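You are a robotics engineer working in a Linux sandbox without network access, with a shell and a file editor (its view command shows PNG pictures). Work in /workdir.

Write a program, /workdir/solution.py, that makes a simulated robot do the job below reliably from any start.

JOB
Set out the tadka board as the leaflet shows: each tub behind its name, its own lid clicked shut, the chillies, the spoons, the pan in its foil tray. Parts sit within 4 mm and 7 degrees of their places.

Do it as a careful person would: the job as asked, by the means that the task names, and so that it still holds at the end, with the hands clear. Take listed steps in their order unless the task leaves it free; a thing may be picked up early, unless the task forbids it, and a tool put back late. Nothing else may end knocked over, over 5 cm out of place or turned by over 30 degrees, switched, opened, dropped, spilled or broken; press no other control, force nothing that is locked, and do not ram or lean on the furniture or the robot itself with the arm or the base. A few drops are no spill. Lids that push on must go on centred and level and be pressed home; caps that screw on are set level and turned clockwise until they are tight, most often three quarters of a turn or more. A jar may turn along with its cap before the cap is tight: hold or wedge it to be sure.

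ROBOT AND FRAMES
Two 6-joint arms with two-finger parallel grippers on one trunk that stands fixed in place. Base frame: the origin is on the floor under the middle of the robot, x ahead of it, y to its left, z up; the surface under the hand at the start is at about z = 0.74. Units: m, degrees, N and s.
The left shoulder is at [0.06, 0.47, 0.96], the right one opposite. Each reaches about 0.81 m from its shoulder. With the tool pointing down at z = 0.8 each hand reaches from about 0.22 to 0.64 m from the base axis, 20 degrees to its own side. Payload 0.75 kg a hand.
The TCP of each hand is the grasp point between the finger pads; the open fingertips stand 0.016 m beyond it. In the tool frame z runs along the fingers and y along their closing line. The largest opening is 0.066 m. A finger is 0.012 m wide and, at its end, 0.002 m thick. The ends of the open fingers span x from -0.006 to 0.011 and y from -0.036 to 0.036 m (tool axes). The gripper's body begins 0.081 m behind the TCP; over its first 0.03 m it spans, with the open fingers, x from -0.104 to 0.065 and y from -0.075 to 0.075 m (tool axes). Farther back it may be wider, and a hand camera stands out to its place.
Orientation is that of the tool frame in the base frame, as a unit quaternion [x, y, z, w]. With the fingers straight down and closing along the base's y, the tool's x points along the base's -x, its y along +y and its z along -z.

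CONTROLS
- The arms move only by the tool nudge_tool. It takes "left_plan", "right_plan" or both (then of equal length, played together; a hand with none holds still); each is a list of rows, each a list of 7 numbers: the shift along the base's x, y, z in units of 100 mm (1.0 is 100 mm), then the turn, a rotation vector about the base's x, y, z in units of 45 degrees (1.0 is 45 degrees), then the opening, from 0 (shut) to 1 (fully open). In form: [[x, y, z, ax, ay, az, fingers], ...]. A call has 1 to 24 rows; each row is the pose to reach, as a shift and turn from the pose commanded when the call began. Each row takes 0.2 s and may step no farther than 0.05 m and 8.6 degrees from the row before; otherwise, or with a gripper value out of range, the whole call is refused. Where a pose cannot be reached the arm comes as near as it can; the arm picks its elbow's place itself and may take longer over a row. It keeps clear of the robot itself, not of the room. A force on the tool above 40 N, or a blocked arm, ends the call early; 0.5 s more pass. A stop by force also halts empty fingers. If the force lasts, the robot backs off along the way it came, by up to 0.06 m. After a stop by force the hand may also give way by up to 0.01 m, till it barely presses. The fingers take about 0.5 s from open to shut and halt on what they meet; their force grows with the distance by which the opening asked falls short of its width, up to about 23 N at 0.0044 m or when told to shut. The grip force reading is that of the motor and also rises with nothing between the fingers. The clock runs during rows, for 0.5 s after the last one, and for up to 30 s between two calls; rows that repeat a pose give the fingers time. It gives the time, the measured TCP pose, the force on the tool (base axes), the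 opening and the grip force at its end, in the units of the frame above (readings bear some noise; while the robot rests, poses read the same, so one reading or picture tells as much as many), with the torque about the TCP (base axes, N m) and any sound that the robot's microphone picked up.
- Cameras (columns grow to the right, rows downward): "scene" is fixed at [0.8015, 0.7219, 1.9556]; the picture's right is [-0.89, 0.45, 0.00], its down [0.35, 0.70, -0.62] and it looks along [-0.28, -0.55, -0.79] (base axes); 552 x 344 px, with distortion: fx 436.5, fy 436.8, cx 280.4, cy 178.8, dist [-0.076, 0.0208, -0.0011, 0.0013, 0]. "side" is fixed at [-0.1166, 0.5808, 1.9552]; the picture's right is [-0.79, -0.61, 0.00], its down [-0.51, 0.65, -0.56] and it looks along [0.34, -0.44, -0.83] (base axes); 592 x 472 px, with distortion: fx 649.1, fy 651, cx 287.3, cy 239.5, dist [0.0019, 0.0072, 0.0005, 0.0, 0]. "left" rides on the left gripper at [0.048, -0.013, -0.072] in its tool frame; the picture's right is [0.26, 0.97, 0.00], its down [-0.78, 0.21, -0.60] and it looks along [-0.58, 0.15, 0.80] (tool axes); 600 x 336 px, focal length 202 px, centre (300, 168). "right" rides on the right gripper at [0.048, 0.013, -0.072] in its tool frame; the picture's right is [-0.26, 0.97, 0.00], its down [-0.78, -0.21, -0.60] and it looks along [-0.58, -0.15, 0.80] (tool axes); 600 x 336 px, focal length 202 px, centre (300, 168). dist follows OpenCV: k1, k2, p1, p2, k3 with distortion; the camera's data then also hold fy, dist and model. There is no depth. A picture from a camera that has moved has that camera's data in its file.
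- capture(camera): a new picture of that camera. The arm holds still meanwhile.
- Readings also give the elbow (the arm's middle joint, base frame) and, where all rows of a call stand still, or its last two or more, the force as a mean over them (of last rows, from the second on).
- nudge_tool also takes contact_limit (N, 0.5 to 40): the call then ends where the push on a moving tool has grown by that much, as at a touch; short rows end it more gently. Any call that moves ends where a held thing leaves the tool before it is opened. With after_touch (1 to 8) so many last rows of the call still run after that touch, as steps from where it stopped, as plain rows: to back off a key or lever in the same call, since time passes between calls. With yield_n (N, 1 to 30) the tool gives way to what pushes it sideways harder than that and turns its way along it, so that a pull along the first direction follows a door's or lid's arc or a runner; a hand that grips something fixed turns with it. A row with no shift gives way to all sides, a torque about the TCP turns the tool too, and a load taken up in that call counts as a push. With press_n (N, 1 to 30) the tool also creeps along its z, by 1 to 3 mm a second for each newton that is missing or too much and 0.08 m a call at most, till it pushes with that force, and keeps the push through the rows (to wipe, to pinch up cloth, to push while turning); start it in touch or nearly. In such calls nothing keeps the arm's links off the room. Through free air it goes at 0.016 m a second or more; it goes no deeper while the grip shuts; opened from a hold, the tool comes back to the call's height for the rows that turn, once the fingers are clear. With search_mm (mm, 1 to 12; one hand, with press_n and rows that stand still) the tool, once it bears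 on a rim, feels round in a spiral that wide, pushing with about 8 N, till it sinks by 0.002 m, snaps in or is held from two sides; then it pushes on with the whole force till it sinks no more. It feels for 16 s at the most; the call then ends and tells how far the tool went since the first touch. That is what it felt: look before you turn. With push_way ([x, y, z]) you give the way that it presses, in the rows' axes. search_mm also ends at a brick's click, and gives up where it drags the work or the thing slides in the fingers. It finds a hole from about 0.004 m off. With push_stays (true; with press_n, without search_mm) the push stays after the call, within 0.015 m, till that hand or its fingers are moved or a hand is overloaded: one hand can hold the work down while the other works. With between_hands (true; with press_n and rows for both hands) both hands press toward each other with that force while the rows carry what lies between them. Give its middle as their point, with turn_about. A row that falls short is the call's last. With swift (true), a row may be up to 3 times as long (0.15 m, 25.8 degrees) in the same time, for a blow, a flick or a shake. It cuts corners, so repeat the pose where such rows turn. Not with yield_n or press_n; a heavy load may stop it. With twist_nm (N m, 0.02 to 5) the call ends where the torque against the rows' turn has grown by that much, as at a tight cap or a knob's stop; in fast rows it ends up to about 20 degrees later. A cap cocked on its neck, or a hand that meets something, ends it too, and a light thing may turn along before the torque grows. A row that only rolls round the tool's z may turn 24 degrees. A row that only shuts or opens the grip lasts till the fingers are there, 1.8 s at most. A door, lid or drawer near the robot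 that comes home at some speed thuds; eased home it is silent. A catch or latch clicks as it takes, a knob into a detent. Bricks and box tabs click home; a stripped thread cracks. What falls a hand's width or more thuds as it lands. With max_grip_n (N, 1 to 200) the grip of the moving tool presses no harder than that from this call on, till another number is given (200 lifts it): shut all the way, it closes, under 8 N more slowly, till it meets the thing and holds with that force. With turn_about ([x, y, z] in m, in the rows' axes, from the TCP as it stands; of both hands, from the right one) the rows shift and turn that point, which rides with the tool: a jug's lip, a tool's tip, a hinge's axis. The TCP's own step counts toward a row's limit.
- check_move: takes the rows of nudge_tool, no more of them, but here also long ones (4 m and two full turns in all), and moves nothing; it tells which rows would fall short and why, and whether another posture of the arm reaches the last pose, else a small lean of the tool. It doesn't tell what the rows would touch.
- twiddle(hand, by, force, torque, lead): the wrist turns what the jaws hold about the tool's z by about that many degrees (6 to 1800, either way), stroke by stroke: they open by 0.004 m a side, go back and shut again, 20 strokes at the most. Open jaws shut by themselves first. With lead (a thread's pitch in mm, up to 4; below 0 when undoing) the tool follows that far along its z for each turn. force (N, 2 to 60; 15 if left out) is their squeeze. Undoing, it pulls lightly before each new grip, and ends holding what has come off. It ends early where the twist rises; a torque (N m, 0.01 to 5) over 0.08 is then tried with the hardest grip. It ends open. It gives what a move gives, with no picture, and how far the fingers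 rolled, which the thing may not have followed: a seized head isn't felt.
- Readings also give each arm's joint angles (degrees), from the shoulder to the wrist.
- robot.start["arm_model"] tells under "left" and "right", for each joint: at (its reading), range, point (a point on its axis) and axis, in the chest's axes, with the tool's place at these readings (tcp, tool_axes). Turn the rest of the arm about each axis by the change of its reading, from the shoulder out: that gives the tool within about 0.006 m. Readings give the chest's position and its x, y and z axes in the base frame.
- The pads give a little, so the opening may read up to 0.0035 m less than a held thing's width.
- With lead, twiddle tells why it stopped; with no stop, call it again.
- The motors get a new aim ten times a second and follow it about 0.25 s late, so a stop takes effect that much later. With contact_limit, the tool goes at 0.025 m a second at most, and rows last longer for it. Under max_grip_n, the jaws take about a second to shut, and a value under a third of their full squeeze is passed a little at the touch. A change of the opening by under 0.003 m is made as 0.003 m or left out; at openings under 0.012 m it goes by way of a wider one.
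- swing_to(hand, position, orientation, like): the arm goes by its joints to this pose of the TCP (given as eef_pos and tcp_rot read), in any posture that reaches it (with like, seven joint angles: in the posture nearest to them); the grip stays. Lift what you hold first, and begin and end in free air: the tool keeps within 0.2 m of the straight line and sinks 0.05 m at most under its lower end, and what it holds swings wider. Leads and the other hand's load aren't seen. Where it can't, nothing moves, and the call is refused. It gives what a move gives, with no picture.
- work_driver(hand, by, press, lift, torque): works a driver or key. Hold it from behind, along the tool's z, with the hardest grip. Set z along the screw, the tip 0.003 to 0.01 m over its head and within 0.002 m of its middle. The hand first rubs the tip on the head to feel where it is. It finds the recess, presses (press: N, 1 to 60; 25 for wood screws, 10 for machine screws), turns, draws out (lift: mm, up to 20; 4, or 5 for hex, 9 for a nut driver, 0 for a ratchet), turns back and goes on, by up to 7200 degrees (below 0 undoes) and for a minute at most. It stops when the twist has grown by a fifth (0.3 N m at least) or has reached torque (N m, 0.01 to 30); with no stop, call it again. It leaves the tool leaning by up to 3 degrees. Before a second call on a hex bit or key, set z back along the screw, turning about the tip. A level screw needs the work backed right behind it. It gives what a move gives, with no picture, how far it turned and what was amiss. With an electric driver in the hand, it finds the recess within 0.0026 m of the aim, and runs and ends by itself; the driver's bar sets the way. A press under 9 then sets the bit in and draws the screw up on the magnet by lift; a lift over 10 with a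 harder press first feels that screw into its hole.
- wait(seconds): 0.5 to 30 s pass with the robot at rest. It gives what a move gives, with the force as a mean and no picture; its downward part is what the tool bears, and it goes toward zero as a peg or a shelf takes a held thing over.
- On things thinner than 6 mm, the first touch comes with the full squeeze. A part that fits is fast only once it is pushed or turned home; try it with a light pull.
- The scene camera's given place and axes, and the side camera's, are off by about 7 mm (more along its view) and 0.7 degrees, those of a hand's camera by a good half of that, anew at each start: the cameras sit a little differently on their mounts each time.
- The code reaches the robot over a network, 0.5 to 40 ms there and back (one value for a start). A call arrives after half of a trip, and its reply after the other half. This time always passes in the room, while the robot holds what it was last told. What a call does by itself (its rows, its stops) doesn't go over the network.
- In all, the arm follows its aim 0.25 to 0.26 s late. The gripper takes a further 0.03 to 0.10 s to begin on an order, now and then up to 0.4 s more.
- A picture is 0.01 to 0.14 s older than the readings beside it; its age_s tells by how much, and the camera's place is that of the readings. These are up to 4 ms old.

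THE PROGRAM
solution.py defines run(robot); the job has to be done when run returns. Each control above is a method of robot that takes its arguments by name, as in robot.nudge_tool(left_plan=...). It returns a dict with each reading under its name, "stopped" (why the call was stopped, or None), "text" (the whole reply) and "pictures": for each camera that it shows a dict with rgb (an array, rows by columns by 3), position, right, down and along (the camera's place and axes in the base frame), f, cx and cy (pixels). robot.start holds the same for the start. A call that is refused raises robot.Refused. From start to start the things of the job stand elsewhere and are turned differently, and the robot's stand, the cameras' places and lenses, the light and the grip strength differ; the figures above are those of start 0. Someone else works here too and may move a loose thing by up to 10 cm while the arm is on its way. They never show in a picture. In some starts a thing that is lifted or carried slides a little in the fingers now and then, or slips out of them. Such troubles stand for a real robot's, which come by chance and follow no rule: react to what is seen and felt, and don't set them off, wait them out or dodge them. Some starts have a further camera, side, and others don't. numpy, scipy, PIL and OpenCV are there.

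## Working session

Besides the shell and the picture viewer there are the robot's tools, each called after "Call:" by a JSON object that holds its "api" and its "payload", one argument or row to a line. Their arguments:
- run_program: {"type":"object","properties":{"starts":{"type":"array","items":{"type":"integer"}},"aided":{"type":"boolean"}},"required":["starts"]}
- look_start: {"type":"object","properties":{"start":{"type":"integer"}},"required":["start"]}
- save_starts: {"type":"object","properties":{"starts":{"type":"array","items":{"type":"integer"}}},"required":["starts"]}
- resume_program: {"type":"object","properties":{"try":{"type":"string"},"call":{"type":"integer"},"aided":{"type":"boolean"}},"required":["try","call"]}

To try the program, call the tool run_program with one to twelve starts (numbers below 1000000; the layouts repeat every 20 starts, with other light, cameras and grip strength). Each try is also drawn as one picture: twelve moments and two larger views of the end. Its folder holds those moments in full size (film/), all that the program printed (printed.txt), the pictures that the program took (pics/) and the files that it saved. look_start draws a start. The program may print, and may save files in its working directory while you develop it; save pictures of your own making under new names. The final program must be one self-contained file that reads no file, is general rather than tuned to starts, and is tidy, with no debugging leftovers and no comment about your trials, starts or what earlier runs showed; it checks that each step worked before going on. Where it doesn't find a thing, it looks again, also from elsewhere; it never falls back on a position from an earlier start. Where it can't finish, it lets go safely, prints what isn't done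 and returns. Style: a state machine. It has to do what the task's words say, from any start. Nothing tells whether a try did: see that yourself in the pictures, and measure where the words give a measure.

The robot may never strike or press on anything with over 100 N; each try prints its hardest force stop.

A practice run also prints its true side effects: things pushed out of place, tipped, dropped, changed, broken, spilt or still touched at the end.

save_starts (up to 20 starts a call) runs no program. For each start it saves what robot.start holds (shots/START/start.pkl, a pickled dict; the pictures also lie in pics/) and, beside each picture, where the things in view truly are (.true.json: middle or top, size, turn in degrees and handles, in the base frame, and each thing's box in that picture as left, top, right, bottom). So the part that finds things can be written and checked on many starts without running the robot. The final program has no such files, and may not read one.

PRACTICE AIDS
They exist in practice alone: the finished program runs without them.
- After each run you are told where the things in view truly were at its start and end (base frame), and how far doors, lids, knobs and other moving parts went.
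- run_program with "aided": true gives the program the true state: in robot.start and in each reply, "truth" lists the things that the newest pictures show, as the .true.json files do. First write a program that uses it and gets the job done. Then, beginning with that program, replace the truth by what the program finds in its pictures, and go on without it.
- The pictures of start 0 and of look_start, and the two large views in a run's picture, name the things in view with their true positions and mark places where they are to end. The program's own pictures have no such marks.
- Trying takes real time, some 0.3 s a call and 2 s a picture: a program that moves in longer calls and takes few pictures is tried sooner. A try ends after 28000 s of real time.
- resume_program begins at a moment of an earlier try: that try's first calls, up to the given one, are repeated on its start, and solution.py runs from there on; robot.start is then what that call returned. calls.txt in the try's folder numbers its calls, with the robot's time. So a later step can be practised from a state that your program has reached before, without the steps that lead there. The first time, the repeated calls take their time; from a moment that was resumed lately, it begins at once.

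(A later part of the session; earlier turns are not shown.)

```bash
cd /workdir; cat src/45_scene.py src/50_plan.py; cat exp/x19.py; cat exp/x14.py
```

```text
TABLE_SOLID = Solid(pose((0.5, 0, 0)), (1.0, 2.0, TABLE))
TRUNK = Solid(pose((0, 0, TABLE)), (0.35, 1.3, 0.095))


class Scene:
    """What is known of the table: the board, the parts in the leaflet's order, and what they came on."""

    def __init__(self, calibration):
        self.calibration = calibration
        self.board, self.holder = Board("tadka board"), Holder("spoon holder")
        self.mats = [Mat("mat of the tubs"), Mat("mat of the pan")]
        self.tubs = [Tub(colour) for colour in WELLS]
        self.lids = [Lid(tub) for tub in self.tubs]
        self.chillies = [Chilli(f"{side} chilli", x) for side, x in zip(("left", "middle", "right"), GROOVES)]
        self.spoons = [Spoon("large spoon", SLOTS[0], 129.7, 20.7, 15.0),
                       Spoon("medium spoon", SLOTS[1], 117.6, 14.4, 10.3),
                       Spoon("small spoon", SLOTS[2], 106.2, 9.0, 6.0)]
        self.foil = Foil()
        self.pan = Pan(self.foil)
        middle_first = self.spoons[1:] + self.spoons[:1]
        self.steps = [self.tubs, self.lids, self.chillies, middle_first, [self.foil], [self.pan]]
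        self.parts = [self.pan, self.foil, *self.tubs, *self.lids, *self.chillies, *self.spoons]
        self.keep_out = [TRUNK]

    def loose_solids(self, *but):
        return [solid for thing in (*self.parts, self.holder) if thing not in but for solid in thing.solids()]

    def obstacles(self, *but):
        return self.loose_solids(*but) + self.board.solids()[2:] + self.keep_out

    def supports(self):
        return [TABLE_SOLID, *self.board.solids()[:1], *(solid for mat in self.mats for solid in mat.solids())]

    def blinds(self, thing):
        """What may hide the thing from a camera."""
        return self.loose_solids(thing) + self.board.solids()[::2]

    def on_board(self, place):
        return self.board.solids()[0].distance(place[:3, 3] * (1, 1, 0) + UP * (BOARD_TOP - 0.01)) < 0

    def board_moved(self, place):
        for part in self.parts:
            if part.place is not None and self.board.place is not None and self.on_board(part.place):
                part.place = place @ inverse(self.board.place) @ part.place
        self.board.place = place

    def watch_board(self, view):
        """Learns what the view tells of the board and the arm; tells whether it showed the board."""
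        calibration, board, solids = self.calibration, self.board, self.loose_solids()
        view.camera, fit = calibration.camera(view.hand, view.q), None
        if board.place is not None:
            doubt = 2 * calibration.doubt(view.hand, view.q) + spread(1 * DEG, 4 * MM)
            fit = fit_outline([view], board.shape, board.place, doubt, view.eye, 30, solids, 3)
            if fit.seen < (60 if fit.share > 0.8 else 120 if fit.share > 0.65 else 200):
                return False
        if fit is None or fit.share <= 0.65:
            fit = find(board, [view], [], TABLE_AREA if fit is None else area_round(board.centre, 0.14))
            if fit is None or fit.seen < 200:
                return False
            calibration.loosen_board(0.1, fit.place)
        calibration.learn(view, fit)
        view.camera = calibration.camera(view.hand, view.q)
        self.board_moved(calibration.board)
        return True

    def note(self, thing, place, views):
        """Records a fitted place; a tub's turn comes from its label, a standing spoon's from its holder."""
        if isinstance(thing, Tub):
            blinds = self.blinds(thing)
            turn = thing.label_turn(place, views_of(thing, place, views, blinds, 8), blinds)
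            place = place @ pose(rotation=rot_z(turn))
            if self.on_board(place):
                self.lids[self.tubs.index(thing)].goal[:2, 3] = (inverse(self.board.place) @ place)[:2, 3]
        elif isinstance(thing, Spoon) and clearance(place[:3, 3], self.holder.solids()) < 5 * MM:
            place = spun(place, wrap(2 * (yaw_of(self.holder.place) - yaw_of(place))) / 2, place[:3, 3])
        thing.place = place

    def search(self, thing, views, area):
        solids = self.board.solids() if thing is self.holder else self.blinds(thing)
        fit = find(thing, views, solids, area)
        if fit is not None:
            self.note(thing, fit.place, views)
        if isinstance(thing, Part) and (fit is None or self.on_board(fit.place)):
            found, thing.place = thing.place, self.board.place @ thing.goal
            if not self.refit(thing, views):
                thing.place = found

    def search_all(self, views):
        """Finds whatever is missing."""
        for part in self.parts:
            if part.place is None:
                self.search(part, views, TABLE_AREA)
        standing = [spoon for spoon in self.spoons if spoon.place is not None and tilt_of(spoon.place) < 20 * DEG]
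        for thing, load in ((self.holder, standing), (self.mats[0], self.tubs + self.lids),
                            (self.mats[1], [self.pan, self.foil, *self.chillies, *standing])):
            centres = [part.centre for part in load if part.place is not None and not self.on_board(part.place)]
            if thing.place is None and centres:
                self.search(thing, views, area_round(np.mean(centres, 0), 0.06))

    def fence_off(self):
        """Keeps the hands out of the space behind the work, where the leaflet leans."""
        back = max(apply(thing.place, thing.points)[:, 0].max()
                   for thing in (self.board, *self.parts) if thing.place is not None)
        self.keep_out = [TRUNK, Solid(pose((back + 0.11, 0, TABLE - 0.02), rot_y(18 * DEG)), (0.1, 0.55, 0.45))]

    def refit(self, thing, views):
        """Fits the thing near its known place, level or else askew; tells whether it is there."""
        solids, on_board = self.blinds(thing), self.on_board(thing.place)
        leeway = thing.leeway.copy()
        if on_board:
            leeway[5, 5] = (0.6 * MM) ** 2
        fits = [fit_thing(thing, thing.place, views, solids, 20, leeway + SLANT * (on_board and thing.large))]
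        fits += [fit_thing(thing, self.board.place @ seat, views, solids, 0, leeway + SLANT)
                 for seat in thing.seats if on_board]
        fit = best_turned(thing, max(fits, key=lambda fit: fit.merit), views, solids)
        if fit.share < 0.7 and (on_board or not thing.accepts(fit)):
            askew = fit_askew(thing, thing.place, views, solids)
            fit = askew if askew.merit > 1.4 * fit.merit and askew.share > 0.65 else fit
        if not thing.accepts(fit):
            return False
        self.note(thing, fit.place, views)
        return True

    def check_neighbours(self, part, view):
        """Brings the things round a part up to date; tells whether none of them is plainly gone."""
        all_there, level = True, spread([0, 0, 4 * DEG], [4 * MM, 4 * MM, 0])
        for thing in (self.holder, *self.parts):
            if thing is part or thing.place is None or self.on_board(thing.place):
                continue
            if norm(thing.centre - part.centre) < thing.reach + 0.08:
                whole = len(thing.shape(apply(inverse(thing.place), view.eye)))
                fit = fit_thing(thing, thing.place, [view], self.blinds(thing), 14, np.minimum(level, thing.leeway))
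                if thing.accepts(fit) and fit.seen > 0.5 * whole:
                    thing.place = fit.place
                elif fit.seen > 0.7 * whole and fit.share < 0.3:
                    thing.lose()
                    all_there = False
        return all_there


# ----------------------------------------------------------------------------------------------
# Planning: which hand takes a thing by which grasp, and along which way it goes.
# ----------------------------------------------------------------------------------------------
STANDOFF = 0.05


def room_at(tools, points, needs, solids):
    """For each tool pose, the least spare room between these points of the tool and the solids."""
    world = points @ np.swapaxes(tools[:, :3, :3], 1, 2) + tools[:, None, :3, 3]
    low, high = world.min((0, 1)), world.max((0, 1))
    near = [solid for solid in solids
            if norm(np.clip(solid.place[:3, 3], low, high) - solid.place[:3, 3]) < norm(solid.size) + 0.03]
    return (clearance(world, near) - needs).min(1)


def freedom(arm, tools):
    """From 0 (not at all) to 1, how freely the arm reaches these poses and those just above and behind."""
    stages = np.array([tools, backed(tools, STANDOFF), raised(tools, 0.06)])
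    least = slack(arm.joints(stages)).min(0)
    return np.minimum(1, least / (25 * DEG)) * (least > LEAST_SLACK) * (tools[..., 2, 2] < -0.35)


def ease(arm, tools, gape, supports, obstacles, wanted=True):
    """From 0 (impossible) to 1, how easily the arm takes or leaves something at each of these poses."""
    scores = freedom(arm, tools) * wanted
    able = np.flatnonzero(scores)
    if len(able):
        tools, gripper = tools[able], gripper_points(gape)
        room = np.min([room_at(stage, *gripper, obstacles) for stage in (tools, backed(tools, 0.02), raised(tools, 0.03))]
                      + [room_at(backed(tools, STANDOFF), *gripper_points(FULL_OPENING), obstacles)], 0)
        clear = (room > 0) & (room_at(tools, *gripper, supports) > 0)
        scores[able] *= clear * np.minimum(1, 0.3 + room / (10 * MM))
    return scores


def route(arm, start, target, solids, width, load=()):
    """The corners of the lowest clear way to the target, or None. load: points that the tool carries."""
    points, needs = gripper_points(width)
    sags = [2 * MM + 0.1 * norm(point - FINGERTIP) for point in load]
    points, needs = np.vstack([points, *load]), np.r_[needs, sags]
    for height in min(start[2, 3], target[2, 3]) + np.arange(0, 0.25, 0.01):
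        first, last = (raised(tool, max(0.0, height - tool[2, 3])) for tool in (start, target))
        middle = between(arm.hand, first, last, 0.5)
        outward = unit((middle[:3, 3] - shoulder(arm.hand)) * (1, 1, 0))
        for detour in [[]] + [[shifted(middle, outward * step)] for step in (0.05, -0.05, 0.1, -0.1, 0.16, -0.16)]:
            corners = [start, first, *detour, last, target]
            if arm.can_follow(steps_along(arm.hand, corners, 0.03)):
                level = np.array([first, *steps_along(arm.hand, corners[1:-1], 0.02)])
                if room_at(level, points, needs, solids).min() > 7 * MM:
                    return [corner for before, corner in zip(corners, corners[1:])
                            if norm(twist_between(before, corner)) > 2 * MM] or [target]
                break
    return None


def viewpoint(point, heading, lean, distance):
    """The tool's pose from which the camera sees the point just below the fingertips."""
    rotation = tool_rotation(heading, lean)
    return pose(point - rotation @ (CAMERA + distance * rot_y(-22 * DEG) @ UP), rotation)


@dataclass
class Transfer:
    """One hand's way with a part, between two places that are given in the board's frame."""
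    arm: Arm
    grasp: np.ndarray
    origin: np.ndarray
    target: np.ndarray


class Planner:
    """Finds the easiest way for a part to its goal, by way of another place if one grasp won't do."""
    GOOD = 0.25

    def __init__(self, scene, arms, part):
        self.scene, self.arms, self.part = scene, arms, part
        self.supports, self.obstacles = scene.supports(), scene.obstacles(part, part.base)

    def eases(self, place, wanted=(True, True)):
        return np.array([ease(arm, place @ self.part.tools, self.part.gape, self.supports, self.obstacles, want)
                         for arm, want in zip(self.arms, wanted)])

    def final_eases(self, goal, wanted=(True, True)):
        """A tight part is held at one of the sides that it asks for, with room to turn it."""
        part, goal = self.part, raised(goal, max(0.0, self.part.drop))
        if not part.tight:
            return self.eases(goal, wanted)
        sides = (inverse(self.scene.board.place) @ goal)[:2, :2] @ unit(part.tools[:, :2] @ np.r_[FINGERTIP, 1]).T
        wanted = [want & ((bearings(np.radians(part.HELD_AT))[:, :2] @ sides).max(0) > 0.99) for want in wanted]
        return np.min([self.eases(goal @ pose(rotation=rot_z(side * part.TWIST * DEG)), wanted) for side in (-1, 1)], 0)

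    def joined(self, first, second):
        return np.minimum(first, second) ** 0.7 * np.maximum(first, second) ** 0.3 * self.part.liking

    def turns_of(self, place, count):
        return [spun(place, k * 2 * math.pi / count, apply(place, self.part.middle)) for k in range(count)]

    def goals(self):
        goal = self.scene.board.place @ self.part.goal
        return self.turns_of(goal, 24 if self.part.tight else 8) if self.part.any_yaw else [goal]

    def stations(self):
        """Places where the part could be set down to take it anew."""
        part = self.part
        if isinstance(part, RoundPart):
            return self.turns_of(part.place, 12)[1:] + (self.turns_of(self.goals()[0], 12) if not part.any_yaw else [])
        rest = min(part.rests, key=lambda rest: norm(rest.attitude[2, :3] - part.place[2, :3]))
        if rest.hidden > 0:
            return []
        places = [pose(apply(mat.place, (x, y, 9 * MM))) @ rest.attitude for mat in self.scene.mats
                  if mat.place is not None for x in np.arange(-2, 3) * 0.045 for y in np.arange(-2, 3) * 0.03]
        return [place for spot in places if clearance(apply(spot, part.middle), self.obstacles) > 0.03
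                for place in self.turns_of(spot, 12) if self.has_room(place)]

    def has_room(self, place):
        points = apply(place, self.part.load)
        under = points * (1, 1, 0) + UP * (MAT_TOP - 1 * MM)
        return clearance(points, self.obstacles).min() > 12 * MM and clearance(under, self.supports[2:]).max() < 0

    def options(self):
        """Pairs of a target and how well each arm's grasps serve on the way by it."""
        here = self.eases(self.part.place)
        liked = here * self.part.liking
        wanted = liked > 0.5 * liked.max() if self.part.any_yaw else here > 0
        options = [(goal, self.joined(here, self.final_eases(goal, wanted))) for goal in self.goals()]
        if max(scores.max() for _, scores in options) < self.GOOD:
            ends = np.max([self.final_eases(goal) for goal in self.goals()], 0)
            for station in self.stations():
                there = self.eases(station, (here > 0) | (ends > 0))
                options.append((station, 0.5 * np.minimum(self.joined(here, there), self.joined(there, ends).max())))
        return options

    def plan(self):
        options, part = self.options(), self.part
        scores = np.array([scores for _, scores in options])
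        for flat in np.argsort(-scores, axis=None)[:30]:
            option, hand, grasp = np.unravel_index(flat, scores.shape)
            arm, tool, target = self.arms[hand], part.tools[grasp], options[option][0]
            if scores.flat[flat] > 0 and route(arm, part.place @ tool, target @ tool, self.supports + self.obstacles,
                                               part.girth, apply(inverse(tool), part.load)):
                to_board = inverse(self.scene.board.place)
                return Transfer(arm, tool, to_board @ part.place, to_board @ target)
        return None
def _T(s,name):
    for n,k,r in s.robot.log[::-1]:
        for t in r.get('truth') or []:
            if name in t['name']: return t
def _ft(s):
    t,b=_T(s,'foil'),_T(s,'board')
    return '%d/%dy%d'%(round(t['centre'][2]*1000-765),t['tilt'],(t['yaw']-b['yaw'])%22.5)
def _in(s): t=_T(s,'foil'); return t['centre'][2]<.7675 and t['tilt']<2
Foil.THIN=1; Foil.TWIST=2; Foil.HELD_AT=(225,)
def _way(s,grip):
    near=unit(grip*(1,1,0))
    def stage(tilt,shift,height):
        return twisted(np.eye(4),np.r_[np.cross(UP,near)*tilt*DEG,(near*shift+UP*height)*MM],grip),NO_PUSH
    return [stage(5,-4,24),stage(5,-4,10),stage(5,-4,1)]
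Foil.way_in=_way
def _stir(s):
    L=s.arms[0]; s.transfer.arm=L; foil=s.scene.foil; rng=np.random.default_rng(2)
    def G(): return s.scene.board.place@foil.goal
    def P(b,r,z,b0=None):
        return G()@pose((bearings(b*DEG)*r+UP*z)*MM,tool_rotation(((b if b0 is None else b0)+180)*DEG,-14*DEG))@pose(-FINGER_EDGES[1])
    def out(b): return s.scene.board.place[:3,:3]@bearings(b*DEG)
    def at():
        p=apply(inverse(G())@L.tool,FINGER_EDGES[1])/MM
        return '(%.1f %.0f)'%(norm(p[:2]),p[2])
    def go(*a,**k):
        with contextlib.suppress(Slip): L.move(*a,**k)
    def see():
        L.opening=FULL_OPENING; s.travel(L,backed(P(225,40,20),.05)); s.look(L); L.set_opening(0.,rows=2,max_grip_n=10)
    def poke(b,F=1.):
        z=8.3+6*(1-math.cos((b-225)*DEG))
        go(P(b,46,22),P(b,49,z+1),stride=.01,free=False); L.settle(P(b,51,z),1.5*MM,.8*MM,2)
        go(P(b,59,z),stride=.003,free=False,push=F*out(b)); o='%d%s %s'%(b,at(),_ft(s))
        go(P(b,48,z+1),P(b,46,22),stride=.008,free=False); return o+' '+_ft(s)+' |'
    for trial in range(6):
        see(); go(P(225,40,40),stride=.015)
        for seq in ((225,150,225,170,200),(300,225,280,250))[::(1,-1)[trial%2]]:
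            o=[]
            for b in seq:
                if not _in(s): o.append(poke(b))
            _log('  ',*o)
        s.calibration.loosen_board(1*MM); o=[]
        for k in range(2):
            if k and not _in(s): break
            b2=225+rng.choice([-1,1])*rng.uniform(8,22)
            go(P(225,48,24),stride=.01,free=False)
            for b in (225,b2): go(P(b,66+4*k,24,225),stride=.004,free=False,push=1.*out(b)); o.append(_ft(s))
            go(P(b2,46,24,225),stride=.012,free=False); o.append(_ft(s))
        _log('  UNSEAT',*o)
    return State.END
Job.check=_stir
Job.open_parts=lambda s: [s.scene.foil] if s.tries[State.RECOVER]<2 and s.scene.foil.place is not None and s.tries[s.scene.foil,State.PLAN]<5 else []
Job.inspect=Job.find=lambda s: State.END
Job.bring_board=lambda s: (s.tries.update({State.BRING_BOARD:9}),State.CHOOSE)[1]
def run(robot,_r=run):
    globals()['print']=lambda *a,**k: None
    _r(robot)
_MAX=450
def _enter(s):
    s.transfer=Transfer(s.arms[1],None,None,None); s.part=s.scene.foil
    try: return _stir(s)
    except Setback: _log(traceback.format_exc()[-400:]); return State.END
Job.choose=_enter
def _T(s,name):
    for n,k,r in s.robot.log[::-1]:
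        for t in r.get('truth') or []:
            if name in t['name']: return t
def _ft(s):
    t,b=_T(s,'foil'),_T(s,'board')
    return '%d/%dy%d'%(round(t['centre'][2]*1000-765),t['tilt'],(t['yaw']-b['yaw'])%22.5)
def _in(s): t=_T(s,'foil'); return t['centre'][2]<.7675 and t['tilt']<2
Foil.THIN=1; Foil.TWIST=2; Foil.HELD_AT=(225,)
def _way(s,grip):
    near=unit(grip*(1,1,0))
    def stage(tilt,shift,height):
        return twisted(np.eye(4),np.r_[np.cross(UP,near)*tilt*DEG,(near*shift+UP*height)*MM],grip),NO_PUSH
    return [stage(5,-4,24),stage(5,-4,10),stage(5,-4,1)]
Foil.way_in=_way
def _stir(s):
    L=s.transfer.arm; foil=s.scene.foil; rng=np.random.default_rng(1)
    def P(b,r,z,b0=225):
        G=s.scene.board.place@foil.goal
        return G@pose((bearings(b*DEG)*r+UP*z)*MM,tool_rotation((b0+180)*DEG,-14*DEG))@pose(-FINGER_EDGES[1])
    def out(b): return s.scene.board.place[:3,:3]@bearings(b*DEG)
    def at():
        p=apply(inverse(s.scene.board.place@foil.goal)@L.tool,FINGER_EDGES[1])/MM
        return '(%d %.0f %.0f)'%(math.atan2(p[1],p[0])/DEG%360,norm(p[:2]),p[2])
    def see():
        L.opening=FULL_OPENING; s.travel(L,backed(P(225,40,20),.05)); v=[s.look(L)]; ok=s.scene.refit(foil,v)
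        m=inverse(s.scene.board.place@foil.goal)@foil.place
        _log('  SEE',ok,_ft(s),'low %d tilt %.1f'%(math.atan2(m[1,2],m[0,2])/DEG%360,tilt_of(m)/DEG),(m[:3,3]/MM).round(1)); L.set_opening(0.,rows=2,max_grip_n=10)
    for trial in range(7):
        see(); F=(1.,1.,1.6,1.6,.6,.6,1.)[trial]
        for sweep in ((240,205),(210,245),(240,205)):
            if _in(s): break
            b=sweep[0]; L.move(P(b,45,22),P(b,48,11),stride=.01,free=False); L.settle(P(b,50,9.5),1.5*MM,1*MM,2); o=[at()]
            for b in np.linspace(*sweep,8):
                L.move(P(b,58,9),stride=.003,free=False,push=F*out(b)); o.append(_ft(s))
                if b in sweep or _in(s): o.append(at())
                if _in(s): break
            L.move(P(b,48,10),P(b,45,22),stride=.008,free=False); o.append(_ft(s))
            _log('  STIR F',F,*o)
        s.calibration.loosen_board(1*MM)
        if max(q.get('left_grip_force',0) for n,k,q in s.robot.log[3:])>20: break
        o=[]
        for k in range(2):
            if k and not _in(s): break
            b2=225+rng.choice([-1,1])*rng.uniform(8,22)
            L.move(P(225,48,24),stride=.01,free=False)
            for b in (225,b2): L.move(P(b,66+4*k,24),stride=.004,free=False,push=1.*out(b)); o.append(_ft(s))
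            L.move(P(b2,46,24),stride=.012,free=False); o.append(_ft(s))
        _log('  UNSEAT',*o)
    return State.END
Job.check=_stir
Job.open_parts=lambda s: [s.scene.foil] if s.tries[State.RECOVER]<2 and s.scene.foil.place is not None and s.tries[s.scene.foil,State.PLAN]<5 else []
Job.inspect=Job.find=lambda s: State.END
Job.bring_board=lambda s: (s.tries.update({State.BRING_BOARD:9}),State.CHOOSE)[1]
def run(robot,_r=run):
    globals()['print']=lambda *a,**k: None
    _r(robot)
_MAX=450
```

```bash
cd /workdir; sh dev/lg.sh 071 | tail -30; cat src/25_board.py | head -24; cat src/24_gripper.py | head -50; cat exp/x1.py; cat dev/trace.py; cat dev/build.py
```

```text
   225(57.0 8) 5/5y13 6/5y12 | 150(56.6 11) 6/6y12 6/6y12 | 225(56.9 9) 7/6y12 6/6y13 | 170(57.6 12) 6/6y13 6/6y13 | 200(57.1 11) 6/6y13 6/6y13 |
   300(57.2 12) 6/5y13 7/6y12 | 225(57.1 10) 7/6y12 6/6y12 | 280(57.5 11) 6/5y13 6/4y13 | 250(57.7 9) 5/4y13 6/4y13 |
  UNSEAT 13/11y12 9/9y12 6/5y12
  loosen 13.2
   300(57.2 14) 7/6y12 7/6y12 | 225(57.1 9) 6/5y12 6/5y12 | 280(57.6 11) 6/5y12 6/4y12 | 250(57.4 9) 5/5y12 6/5y12 |
   225(57.9 8) 4/3y13 1/0y12 |
  UNSEAT 2/1y12 3/2y11 3/1y12
  loosen 14.3
  
  
  UNSEAT 2/1y12 0/1y11 1/1y11 1/1y11 1/1y11 1/1y11
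  
  
  UNSEAT 1/1y12 1/0y11 1/0y12 2/1y12 1/2y12 2/2y12
  
  
  UNSEAT 2/2y12 2/2y12 2/2y12
   300(57.7 14) 2/2y11 2/1y11 |
  
  UNSEAT 2/2y11 2/2y11 2/1y11 2/2y11 2/2y11 2/2y12
real 246s


# ----------------------------------------------------------------------------------------------
# The board. Its frame lies in the middle of its top face, x to its right and y to its back.
# ----------------------------------------------------------------------------------------------
TABLE = 0.74
MAT_TOP = 0.749
BOARD_TOP = 0.766
WELLS = {"yellow": (0.038, 0.092), "green": (0.110, 0.092), "red": (0.038, 0.012),
         "black": (0.110, 0.012), "white": (0.038, -0.068), "blue": (0.110, -0.068)}
SPICES = {"yellow": "ghee", "green": "hing", "red": "cumin",
          "black": "mustard", "white": "garlic", "blue": "turmeric"}
WELL_RADIUS = 0.0224
HOLE_DEPTH = 0.0138
RECESS, RECESS_RADIUS = (-0.073, -0.060), 0.063
FOIL_SEAT = (-0.0714, -0.0602)
GROOVES, GROOVE_Y = (-0.113, -0.073, -0.033), 0.052
TRAY_TOP, TRAY_FLOOR = 0.0062, 0.002
SLOTS, SLOT_Y = (-0.1191, -0.0711, -0.0311), 0.114
RAIL_TOP, SLOT_FLOOR = 0.036, 0.002
RAIL = Solid(pose([-0.0731, 0.1139, 0]), (0.1244, 0.0219, RAIL_TOP))


def make_board_outline():


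# ----------------------------------------------------------------------------------------------
# The gripper, in the tool's frame. A finger's points are given for the shut finger on the +y side.
# ----------------------------------------------------------------------------------------------
FULL_OPENING = 0.066
FINGERTIP = np.array([0.0042, 0.0, 0.0155])
CAMERA = np.array([0.048, 0.0, -0.072])
FINGER_EDGES = np.array([[14.7, 14.4, -14], [8.9, 0.1, 16.3], [-0.4, -0.65, 14.3], [-18.05, 4.2, -35]]) * MM
KNUCKLE = [[17.8, 4, -30], [17.8, 22, -30]]
FINGER_PIECES = [np.array(piece) * MM for piece in (
    [[8.9, -0.8, 16.3], [8.9, 0.7, 16.3], [-0.4, -0.7, 14.3], [-0.4, 0.7, 14.3], *KNUCKLE,
     *itertools.product((-25.7, 21.2), (6.2, 24), (-55,))],
    [[19.2 + 9.3 * math.cos(a), y, -49.8 + 9.3 * math.sin(a)]
     for a in np.arange(12) * math.pi / 6 for y in (4.7, 25)] + KNUCKLE,
    list(itertools.product((-20, 21.2), (6.2, 24.3), (-53, -77))))]


def on_fingers(points, width):
    """The points as they lie on either finger at this opening."""
    return [(points + [0, width / 2, 0]) * [1, side, 1] for side in (1, -1)]


def lattice(xs, ys, zs):
    """All points with these coordinates, given in mm."""
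    return np.array(list(itertools.product(xs, ys, zs))) * MM


def gripper_points(width):
    """Points all over the gripper, and the room that each needs round it."""
    sections = []
    for depth in (0, 4, 9, 15, 22, 30, 39, 50, 62, 75):
        xs = np.linspace(-0.4 - 0.36 * depth, 8.9 + (0.19 if depth < 50 else 0.28) * depth, 3 + depth // 20)
        sections.append(lattice(xs, (0.1 * depth - 0.7, min(25, 0.8 + 0.46 * depth)), [16.3 - depth]))
        sections[-1][:, 2] -= (8.9 * MM - sections[-1][:, 0]) * 0.21 * (depth == 0)
    points = np.vstack([*on_fingers(np.vstack(sections), width),
                        lattice((-20, 0, 20), np.linspace(-75, 75, 9), (-73, -98)),
                        lattice((35, 50, 65), (-28, -9, 9, 28), (-68, -92)),
                        lattice((-110, -83, -55), np.linspace(-45, 45, 5), (-92, -140)),
                        lattice((-35, 0, 35), (-35, 0, 35), (-130, -170, -210))])
    return points, 1 * MM + 0.05 * (FINGERTIP[2] - points[:, 2])


def pinch(point, heading, lean, depth=0.0):
    """The tool's pose with the point between its fingers, this deep behind their tips."""
    rotation = tool_rotation(heading, lean)
    return pose(point - rotation @ (FINGERTIP - depth * UP), rotation)


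def finger_outline(width):
Tub.squeeze=Lid.squeeze=40
_bb=Job.bring_board
def _x(s):
    if not s.tries['x']:
        s.tries['x']=1
        for t in s.scene.tubs:
            for h in (-40,0,40):
                s.part=t; s.look_at(t.centre,yaw_of(t.place)+math.pi/2+h*DEG,0.125,(35,25,45))
        s.part=None
        for p in s.scene.parts:
            if p not in (s.scene.tubs[2],s.scene.lids[2],s.scene.foil,s.scene.pan,s.scene.chillies[2]): s.tries[p]=MOST_TRIES
    return _bb(s)
Job.bring_board=_x

# ---- development only: tracing -------------------------------------------------------------
import pickle, time, traceback, copy
_F=open('log.txt','w'); _SNAP=[]; _REC=[]; _J=[None]; _FITS=[]
np.set_printoptions(precision=1,suppress=True,linewidth=200)
import builtins
def _log(*a): builtins.print(*a,file=_F,flush=True)
import io,zlib
class _P(pickle.Pickler):
    def persistent_id(s,o):
        if isinstance(o,Rec): return '@robot'
        if isinstance(o,type) and o.__module__==__name__: return o.__name__
        if isinstance(o,dict) and 'pictures' in o: return ('@reply',{k:v for k,v in o.items() if k!='pictures'})
def _dumps(o): b=io.BytesIO(); _P(b).dump(o); return zlib.compress(b.getvalue(),1)
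def _loads(b,robot):
    u=pickle.Unpickler(io.BytesIO(zlib.decompress(b))) if 0 else type('U',(pickle.Unpickler,),{'persistent_load':lambda s,p: robot if p=='@robot' else p[1] if isinstance(p,tuple) else globals()[p]})(io.BytesIO(zlib.decompress(b)))
    return u.load()
def _fmt(tw): return f"r{(tw[:3]/DEG).round(1)} s{(tw[3:]/MM).round(1)}"
def _wrap(cls,name,after):
    f=getattr(cls,name)
    def g(s,*a,**k):
        before=after(s,None,None,*a,**k); r=f(s,*a,**k)
        try: after(s,before if before is not None else True,r,*a,**k)
        except Exception as e: _log('  trace',name,repr(e)[:60])
        return r
    setattr(cls,name,g)
_fo=fit_outline
def fit_outline(*a,**k):
    r=_fo(*a,**k); _FITS.append(r); del _FITS[:-30]; return r
def _state(name):
    f=getattr(Job,name)
    def g(s):
        R=s.robot; c=time.process_time()
        if name in('choose','plan'):
            _SNAP.append((len(R.log)-1,len(_REC),name,_dumps(s.__dict__)))
        if name!='choose': _log(f"{name.upper()} {s.part.name if s.part else ''} #{len(R.log)-1} t{max(a.reply['time'] for a in s.arms):.0f}")
        try: r=f(s)
        except Exception as e: _log('  !!',type(e).__name__,str(e)[:80]); raise
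        if name=='plan' and r is State.APPROACH:
            t=s.transfer; tl=s.part.place@t.grasp; m=twist_between(s.part.goal,t.target)
            _log(f"  {t.arm.hand} head {heading_of(t.arm.hand,tl)/DEG:.0f}->{heading_of(t.arm.hand,s.scene.board.place@t.target@t.grasp)/DEG:.0f} lean {180-tilt_of(tl)/DEG:.0f}{'' if tl[2,0]<=0 else 'neg'} off {norm(m[3:])/MM:.0f}mm {norm(m[:3])/DEG:.0f}d cpu {time.process_time()-c:.1f}")
        if name in('survey','find'): _log('  missing',[t.name for t in (*s.scene.parts,s.scene.holder,*s.scene.mats) if t.place is None],f'cpu {time.process_time()-c:.0f}')
        if name in('survey','bring_board') and s.scene.board.place is not None: b=s.scene.board.place; _log(f"  board {b[0,3]:.3f} {b[1,3]:.3f} {yaw_of(b)/DEG:.1f} cpu {time.process_time()-c:.0f}")
        if name=='grasp': _log(f"  w {s.transfer.arm.width/MM:.1f} g {s.transfer.arm.reply[s.transfer.arm.hand+'_grip_force']}")
        return r
    setattr(Job,name,g)
for _n in State:
    if _n is not State.END: _state(_n.name.lower())
def _pic(s,b,r):
    if b is not None: j=_J[0]; _REC.append(dict(hand=s.hand,q=s.q.copy(),width=s.width,call=len(j.robot.log)-1,part=j.part.name if j.part else None,held=None if j.held is None else j.held.copy(),taken=j.taken))
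_wrap(Arm,'picture',_pic)
def _look(s,b,r,arm):
    if b is not None: _REC[-1].update(camera=r.camera.copy(),tool=arm.tool,board=s.scene.board.place,places={t.name:t.place for t in (*s.scene.parts,s.scene.holder)})
_wrap(Job,'look',_look)
def _refit(s,b,r,thing,views):
    if b is None: _FITS.clear(); return thing.place
    d=twist_between(b,thing.place); m=twist_between(thing.goal,inverse(s.board.place)@thing.place)
    _log(f"  refit {thing.name} p{len(_REC)} {'ok' if r else 'FAIL'}",' '.join(f'{f.share:.2f}/{f.seen}' for f in _FITS),'change',_fmt(d),*(['miss',_fmt(m)] if s.on_board(thing.place) else []),f'legible {thing.legible}' if isinstance(thing,Tub) else '')
_wrap(Scene,'refit',_refit)
def _held(s,b,r,*a,**k):
    if b is None: _FITS.clear()
    if b is not None: f=max((f for f in _FITS if norm(f.centre-apply(s.transfer.arm.tool,FINGERTIP))<.03),key=lambda f:f.merit); d=twist_between(s.taken@pose(inverse(s.taken)[:3,:3]@(FINGERTIP-s.taken[:3,3])),s.held@pose(inverse(s.taken)[:3,:3]@(FINGERTIP-s.taken[:3,3]))); _log(f"  held p{len(_REC)} {f.share:.2f}/{f.seen}",_fmt(d),f"w {s.transfer.arm.width/MM:.1f} board {_FITS[0].share:.2f}/{_FITS[0].seen}",f'legible {s.part.legible}' if isinstance(s.part,Tub) else '')
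_wrap(Job,'see_held',_held)
def _lower(s,b,r,nudge):
    if b is not None: _log(f"  lower {nudge/MM} -> {r/MM:.1f}",_fmt(twist_between(s.way_in()[0][-1],s.transfer.arm.tool)),s.transfer.arm.reply[s.transfer.arm.hand+'_contact_force'])
_wrap(Job,'lower',_lower)
def _push(s,b,r,contact,force):
    if b is not None: _log(f"  push {force}",_fmt(twist_between(contact,s.tool)),s.reply[s.hand+'_contact_force'],s.reply.get('heard') or '')
_wrap(Arm,'push_down',_push)
def _read(s,b,r,reply):
    if b is not None and (reply.get("stopped") or reply.get("heard") not in(None,"snap")): _log("  EVENT",s.hand,(reply.get("stopped") or "").replace("; the commanded pose is now the measured one","")[-60:],reply.get('heard'))
_wrap(Arm,'read',_read)
def _loosen(s,b,r,shift,place=None):
    if b is not None and shift>1.1*MM: _log(f'  loosen {shift/MM:.1f}')
_wrap(Calibration,'loosen_board',_loosen)
def _lose(s,b,r):
    if b is None and s.place is not None: _log('  LOST',s.name)
_wrap(Thing,'lose',_lose)
def _note(s,b,r,thing,views,area):
    if b is not None and _J[0].part is not None: _log('  search',thing.name,None if thing.place is None else (thing.place[:3,3]/MM).round(),'' if thing.place is None else f'tilt {tilt_of(thing.place)/DEG:.0f}')
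_wrap(Scene,'search',_note)
def _REFRESH(s):
    new=Scene(s.calibration)
    for a,b in zip(s.scene.parts+[s.scene.board],new.parts+[new.board]):
        for k in ('goal','seats','tools','liking','body','load','points','middle','reach','clouds','rests'):
            if k in b.__dict__: setattr(a,k,getattr(b,k))
_init=Job.__init__; _run=run
def _newinit(s,robot):
    _J[0]=s
    if not globals().get('RESUME'): _init(s,robot)
    else:
        import base64; s.__dict__.update(_loads(base64.b64decode(RESUME),robot)); _REFRESH(s)
        Job.survey=lambda s: State.CHOOSE
        for a in s.arms: a.grip=0.
Job.__init__=_newinit
def run(robot):
    R=Rec(robot); t0=time.time()
    try: _run(R)
    except Exception: _log(traceback.format_exc()); print(traceback.format_exc()[-600:])
    finally:
        _log(f'real {time.time()-t0:.0f}s'); R.dump(); pickle.dump(_REC,open('rec.pkl','wb')); pickle.dump(_SNAP,open('snap.pkl','wb'))
def _nip(s,b,r,*a):
    if b is None: return len(s.robot.log)
    _log('  nip',' '.join(f"{q[s.hand+'_gripper_width']/MM:.1f}/{q[s.hand+'_grip_force']:.1f}" for n,a,q in s.robot.log[b:][1::2]))
_wrap(Arm,'nip',_nip)
"""build.py [experiment.py]: joins src/*.py into dev/lib.py; solution.py = lib (+ harness + experiment)"""
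import sys,glob
lib=''.join(open(f).read() for f in sorted(glob.glob('/workdir/src/*.py')))
open('/workdir/dev/lib.py','w').write(lib)
if len(sys.argv)>1:
    extra='' if sys.argv[1]=='final' else '\n'+open('/workdir/dev/harness.py').read()+'\n'+'\n'.join(open(f).read() for f in sys.argv[1:])
    open('/workdir/solution.py','w').write(lib+extra)
```

```bash
cd /workdir; cat src/40_find.py src/55_drag.py; cat dev/util.py | head -80
```

```text
# ----------------------------------------------------------------------------------------------
# Finding a thing anywhere on the table.
# ----------------------------------------------------------------------------------------------
TABLE_AREA = np.array([[0.18, -0.62], [0.82, 0.62]])
SIGHT = 0.45
SLANT = spread([7 * DEG, 7 * DEG, 0], 5 * MM)


def area_round(point, reach):
    return np.clip([point[:2] - reach, point[:2] + reach], *TABLE_AREA)


def clearance(points, solids):
    return np.min([solid.distance(points) for solid in solids] + [np.ones(points.shape[:-1])], 0)


def likely_places(thing, views, solids, rest, height, area, count):
    """The poses, lying in this way, at which the thing's outline best agrees with the views."""
    xs, ys = (np.arange(low, high + thing.grain, thing.grain) for low, high in area.T)
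    grid = np.stack(np.meshgrid(xs, ys, [height], indexing="ij"), -1).reshape(-1, 3)
    vacant = clearance(grid + UP * apply(rest.attitude, thing.middle)[2], solids) > 0
    yaws = np.arange(rest.yaws) * rest.period / rest.yaws
    outline = thing.shape(thing.typical_eye).placed(rest.attitude)
    outline = outline[outline.points[:, 2] >= rest.hidden].thinned(30 + round(200 * thing.reach))
    few = outline.thinned(7)
    total, weight = np.zeros((2, len(grid), len(yaws)), np.float32)
    for view in views:
        slopes = view.slopes(outline.paint, 0.5 * thing.grain / MM)
        offsets = view.eye - grid
        distances = np.linalg.norm(offsets, axis=1)
        ahead = vacant & (-offsets @ view.camera[:3, 2] > 0.4 * distances) & (distances < SIGHT + thing.reach)
        cells, turns = np.nonzero(ahead[:, None] & (total > 0.15 * (weight - 0.6)))
        for first in range(0, len(cells), 8000):
            cell, turn = cells[first:first + 8000], turns[first:first + 8000]
            facing = np.arctan2(offsets[cell, 1], offsets[cell, 0]) if rest.yaws == 1 else yaws[turn]
            agreed, seen = sweep(view, slopes, few, grid[cell], facing)
            hopeful = agreed > 0.17 * seen
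            agreed[hopeful], seen[hopeful] = sweep(view, slopes, outline, grid[cell[hopeful]], facing[hopeful])
            nearness = np.minimum(1, (0.25 + thing.reach) / distances[cell]) ** 2
            total[cell, turn] += agreed * nearness
            weight[cell, turn] += seen * nearness
    scores = (total - 0.2 * weight) / (weight.max(1, keepdims=True) + 1)
    best = peaks_of(scores.max(1).reshape(len(xs), -1), count)
    return [pose(grid[cell], rot_z(yaws[scores[cell].argmax()])) @ rest.attitude
            for cell in best if scores[cell].max() > 0]


def views_of(thing, place, views, solids, count):
    """The views that show most of the thing from nearest."""
    points = apply(place, thing.shape(thing.typical_eye).thinned(24).points)
    worth = [view.sees(points, solids).mean() / norm(view.eye - points.mean(0)) for view in views]
    return [views[k] for k in np.argsort(worth)[::-1][:count] if worth[k] > 0.3 / (SIGHT + thing.reach)]


def fit_thing(thing, guess, views, solids, search=0, leeway=None):
    """Fits a thing that rests about as guessed."""
    views = views_of(thing, guess, views, solids, 5)
    if not views:
        return Fit(guess, guess[:3, 3])
    return fit_outline(views, thing.shape, guess, thing.leeway if leeway is None else leeway,
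                       apply(guess, thing.middle), search, solids, tries=2)


def fit_askew(thing, guess, views, solids):
    """Fits a thing that may lean to any side."""
    leans = np.vstack([np.zeros(3), 12 * DEG * bearings(np.arange(6) * 60 * DEG)])
    guesses = [twisted(guess, np.r_[lean, 0, 0, 0], apply(guess, thing.middle)) for lean in leans]
    return max((fit_thing(thing, guess, views, solids, 16, thing.leeway + SLANT) for guess in guesses),
               key=lambda fit: fit.merit)


def best_turned(thing, fit, views, solids):
    """Where a fit leaves something to be desired, the best of it and of those that look much like it."""
    turns = thing.lookalikes if fit.share < 0.8 else ()
    return max([fit, *(fit_thing(thing, fit.place @ pose(rotation=rot_z(turn * DEG)), views, solids) for turn in turns)],
               key=lambda fit: fit.merit)


def find(thing, views, solids, area):
    """The fit of the thing if the views show it in this area, else None."""
    def worth(fit):
        return fit.matched / (fit.seen + 60) * min(1, 2 * fit.painted)

    doubtful = []
    for rest in thing.rests:
        for height in rest.heights:
            fits = []
            for guess in likely_places(thing, views, solids, rest, height, area, 6):
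                socket = [Solid(pose(guess[:3, 3]), (0.03, 0.03, rest.hidden))] if rest.hidden > 0 else []
                fits.append(fit_thing(thing, guess, views, solids + socket, 12 if thing.grain > 8 * MM else 0))
            if fits and thing.accepts(max(fits, key=worth)):
                return best_turned(thing, max(fits, key=worth), views, solids)
            doubtful += fits
    fits = [fit_askew(thing, fit.place, views, solids) for fit in sorted(doubtful, key=worth)[-2:]
            if isinstance(thing, Part)]
    return max((fit for fit in fits if thing.accepts(fit) and fit.share > 0.65), key=worth, default=None)


class BoardPlanner:
    """Finds where the board is best worked on, and how both hands slide it there."""
    SQUARE = rot_z(-math.pi / 2)
    RIM = np.vstack([Outline().rectangle(-0.145, 0.145, -0.13, 0.13, -0.022, 0.012).points, *Board.clouds])

    def __init__(self, scene, arms):
        self.scene, self.arms = scene, arms
        self.supports = [scene.supports()[0], *scene.supports()[2:]]
        self.obstacles = scene.loose_solids() + scene.keep_out
        feet = [apply(thing.place, thing.clouds[0]) for thing in (scene.board, *scene.mats, *scene.parts)
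                if thing.place is not None]
        self.nearest = np.vstack(feet)[:, 0].min() + 0.1

    def handiness(self, board):
        """The mean share of its grasps by which a part reaches its goal; less if the board may overhang."""
        shares, pan = [], self.scene.pan
        if TRUNK.distance(np.vstack([apply(board @ pan.goal, pan.points), apply(board, self.RIM)])).min() < 18 * MM:
            return 0.0
        for part in self.scene.parts:
            if part.place is not None and not part.any_yaw:
                arm = min(self.arms, key=lambda arm: norm(part.centre - shoulder(arm.hand)))
                shares.append(freedom(arm, board @ part.goal @ part.tools) @ part.liking / part.liking.sum())
        overhang = max(0.0, self.nearest - board[0, 3])
        return math.exp(np.mean(np.log(np.array(shares or [1.0]) + 0.002)) - overhang / 0.1)

    def room(self, places):
        return room_at(np.array(places), self.RIM, 0.0, self.obstacles + self.supports[1:])

    def way_to(self, target):
        """The board's poses on a clear way to the target, turning where there is most room, or None."""
        start = self.scene.board.place
        pivots = target[:3, 3] + [(x, y, 0) for x in (0.0, 0.03) for y in np.arange(-15, 16) * 4 * MM]
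        turning = np.min([self.room([pose(pivot, blend(start, target, share)[:3, :3]) for pivot in pivots])
                          for share in np.linspace(0, 1, 13)], 0)
        pivot = pivots[turning.argmax()]
        for corners in ([start, target], [start, pose(pivot, start[:3, :3]), pose(pivot, target[:3, :3]), target]):
            way = [start]
            for first, second in zip(corners, corners[1:]):
                twist = twist_between(first, second)
                count = math.ceil(max(norm(twist[3:]) / (7 * MM), norm(twist[:3]) / (2.5 * DEG)))
                way += [blend(first, second, (k + 1) / count) for k in range(count)]
            room = self.room(way)
            if room.min() > min(room[0], 0.0) - 4 * MM:
                return way
        return None

    def way(self):
        """The way to a clearly handier place, or None if there is none."""
        start = self.scene.board.place
        places = [pose((x, y, BOARD_TOP), rotation) for rotation in (self.SQUARE, start[:3, :3])
                  for x in self.nearest + np.arange(-2, 8) * 0.018 for y in np.arange(-12, 9) * 0.01]
        places = [place for place, room in zip(places, self.room(places)) if room > 3 * MM]
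        scores = [self.handiness(place) for place in places]
        least = 1.25 * self.handiness(start)
        for k in np.argsort(scores)[::-1]:
            way = self.way_to(places[k]) if scores[k] > least else None
            if way:
                return way
        return None

    def grips(self, way):
        """A grasp for each hand, and the part of the way that they can go; None if there are none."""
        board, chosen = self.scene.board, []
        marks = sorted({*range(0, len(way), 4), len(way) - 1})
        for arm in self.arms:
            scores = [np.ones(len(board.tools))]
            for mark in marks:
                rail = board.body[2].placed(way[mark])
                scores.append(np.minimum(scores[-1], ease(arm, way[mark] @ board.tools, board.gape, self.supports,
                                                          self.obstacles + [rail], scores[-1] > 0)))
            chosen.append(np.array(scores[1:]) * board.liking)
        points = gripper_points(board.gape)[0][::3]
        for reached in range(len(marks) - 1, 0, -1):
            scores = np.minimum.outer(chosen[0][reached], chosen[1][reached])
            for flat in np.argsort(-scores, axis=None)[:np.count_nonzero(scores)]:
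                left, right = (board.tools[k] for k in np.unravel_index(flat, scores.shape))
                gaps = apply(left, points)[:, None] - apply(right, points)
                if norm(left[:3, 3] - right[:3, 3]) > 0.18 and np.linalg.norm(gaps, axis=-1).min() > 0.06:
                    return (left, right), way[:marks[reached] + 1]
        return None
import sys,os,glob,json,pickle,subprocess,time
subprocess.run([sys.executable,'/workdir/dev/build.py'])
sys.path.insert(0,'/workdir/dev')
from lib import *
np.set_printoptions(precision=2,suppress=True,linewidth=170)
def shot(s): return pickle.load(open(f'/workdir/shots/{s}/start.pkl','rb'))
def shot_truth(s): return json.load(open(f'/workdir/shots/{s}/pics/000_scene.true.json'))['things']
def cam_pose(c): return pose(c['position'],Rotation.from_matrix(np.array([c['right'],c['down'],c['along']]).T).as_matrix())
def read_pose(h,r): return pose(r[h+'_eef_pos'],Rotation.from_quat(r[h+'_tcp_rot']).as_matrix())
def board_truth(t):
    b=[x for x in t if 'board' in x['name']][0]; return pose([*b['centre'][:2],0.766],rot_z(b['yaw']*DEG))
def captures(run):
    """yields (file, camera name, picture, last readings, truth) for each capture of a run"""
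    L=pickle.load(open(f'/workdir/runs/{run}/log.pkl','rb')); fs=[f for f in sorted(glob.glob(f'/workdir/runs/{run}/pics/*.png'),key=lambda f:int(os.path.basename(f).split('_')[0])) if not os.path.basename(f).startswith('000_')]
    last=L[0][2]; k=0
    for n,a,r in L[1:]:
        if 'left_eef_pos' in r: last=r
        if n=='capture':
            c=a['camera']; p=dict(r['pictures'][c]); f=fs[k]; k+=1; assert c in f,(f,c)
            p['rgb']=cv2.imread(f)[...,::-1].copy(); yield os.path.basename(f)[:-4],c,p,last,r.get('truth')
def save(n,im): cv2.imwrite(f'/workdir/view/{n}.png',np.ascontiguousarray(np.clip(im,0,255).astype(np.uint8)[...,::-1]))
def canvas(view,k=1.5,gamma=1.0):
    im=(255*(view.rgb/255)**gamma).astype(np.uint8); return cv2.resize(im,None,fx=k,fy=k,interpolation=cv2.INTER_CUBIC)
def dots(im,uv,k=1.5,col=(0,255,0),r=1):
    for u in np.atleast_2d(uv): cv2.circle(im,tuple(np.rint((u+.5)*k-.5).astype(int).tolist()),r,col,-1)
def text(im,t,y=14): cv2.putText(im,t,(3,y),0,.45,(0,0,0),3); cv2.putText(im,t,(3,y),0,.45,(255,255,0),1)
def sheet(n,ims,cols):
    H=max(i.shape[0] for i in ims);W=max(i.shape[1] for i in ims)
    ims=[cv2.copyMakeBorder(i,0,H-i.shape[0],0,W-i.shape[1],0) for i in ims]
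    while len(ims)%cols: ims.append(np.zeros_like(ims[0]))
    save(n,np.vstack([np.hstack(ims[i:i+cols]) for i in range(0,len(ims),cols)]))
def readq(h,r):
    a=np.radians(r[h+'_joint angles'])[[0,1,3,4,5,6]]
    return a*[-1,1,1,-1,1,-1] if h=='left' else a
def plot(series,w=300,h=200,title='',ylim=None,marks=True):
    im=np.full((h,w,3),255,np.uint8); cols=[(0,0,255),(255,0,0),(0,160,0),(200,120,0),(150,0,200),(0,0,0)]
    series=[np.c_[np.arange(len(s)),s] if np.ndim(s)==1 else np.array(s) for s in series]; a=np.vstack(series); lo,hi=a.min(0),a.max(0)+1e-9
    if ylim: lo[1],hi[1]=ylim
    for s,c in zip(series,cols):
        p=np.rint(((s-lo)/(hi-lo)*[1,-1]+[0,1])*[w-10,h-24]+[5,18]).astype(np.int32)
        if marks!='only': cv2.polylines(im,[p],False,c)
        if marks:
            for u in p: cv2.circle(im,tuple(u.tolist()),1,c,-1)
    cv2.putText(im,f'{title} [{lo[1]:.2f},{hi[1]:.2f}]',(3,12),0,.4,(0,0,0)); cv2.rectangle(im,(0,0),(w-1,h-1),(180,180,180)); return im
def load_cal(run):
    rec,state,cov,mounts=pickle.load(open(f'/workdir/runs/{run}/rec.pkl','rb'))
    cal=Calibration.__new__(Calibration); cal.state,cal.covariance,cal.mounts=state,cov,mounts; return rec,cal
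def refine_shape(items,x0,sd,reaches=(8,6,4,3,2,1.5),thr=.04,quiet=False):
    """items(x) -> list of (view, outline in world, keep-mask or None). Gauss-Newton on edge offsets."""
    x=np.array(x0,float); sd=np.array(sd,float)
    for reach in reaches:
        base=items(x); J=[];r=[];A=[]
        for v,o,k in base:
            off,ac=find_edges(v,o,reach); ok=np.isfinite(off)&v.shows(v.project(o.points))&(True if k is None else k); A.append((ok,ac,v.project(o.points))); r.append(off[ok])
        r=np.concatenate(r)
        for i in range(len(x)):
            d=np.zeros(len(x)); d[i]=sd[i]*1e-3+1e-12
            J.append(np.concatenate([(((v.project(o.points)-p)*ac).sum(1))[ok] for (v,o,_),(ok,ac,p) in zip(items(x+d),A)])/1e-3)
        J=np.array(J).T; u=(x-x0)/sd; s=np.zeros(len(x)); sc=max(.4,reach/4)
        for _ in range(6):
            e=r-J@s; W=J.T/(1+(e/sc)**2)/(4*sc*sc); H=W@J+np.eye(len(x)); s=np.linalg.solve(H,W@r-u)
        x=x+s*sd
    if not quiet: print('n',len(r),'median |e|',np.median(abs(e)).round(3),'in .8',(abs(e)<.8).mean().round(2))
    return x,np.sqrt(np.diag(np.linalg.inv(H)))*sd
def views(run,tag=None):
    rec,cal=load_cal(run); out=[]
    for r,c in zip(rec,captures(run)):
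        if tag is None or r[0]==tag:
            v=View(c[2],cal.camera(r[1],r[2]),r[1],r[2]); v.tool=cal.tool(r[1],r[2]); v.name=c[0]; v.truth=c[4]; cover_fingers(v,v.tool,r[3]); out.append(v)
    return out
def upright(im): return np.ascontiguousarray(im[::-1,::-1])
def closeup(v,p,size,px=400,gamma=.8,up=UP):
    """a virtual camera aimed at p; returns the picture and a function that projects into it"""
    p=np.array(p,float); z=unit(p-v.eye); x=unit(np.cross(z,up)); y=np.cross(z,x); f=px*norm(p-v.eye)/size; R=np.array([x,y,z]).T
    g=(np.stack(np.meshgrid(np.arange(px),np.arange(px)),-1)-px/2)/f; P=v.eye+np.concatenate([g,np.ones((px,px,1))],-1)@R.T
    im=(255*(v.sample(v.rgb,v.project(P),cv2.INTER_CUBIC,cv2.BORDER_CONSTANT).clip(0,255)/255)**gamma).astype(np.uint8)
    def proj(Q): l=(np.asarray(Q)-v.eye)@R; return l[...,:2]/l[...,2:]*f+px/2
    return im,proj
def planeview(v,T,x0,x1,y0,y1,k=4,gamma=.8,grid=10):
    """the picture laid on the xy plane of T (mm), y up"""
```

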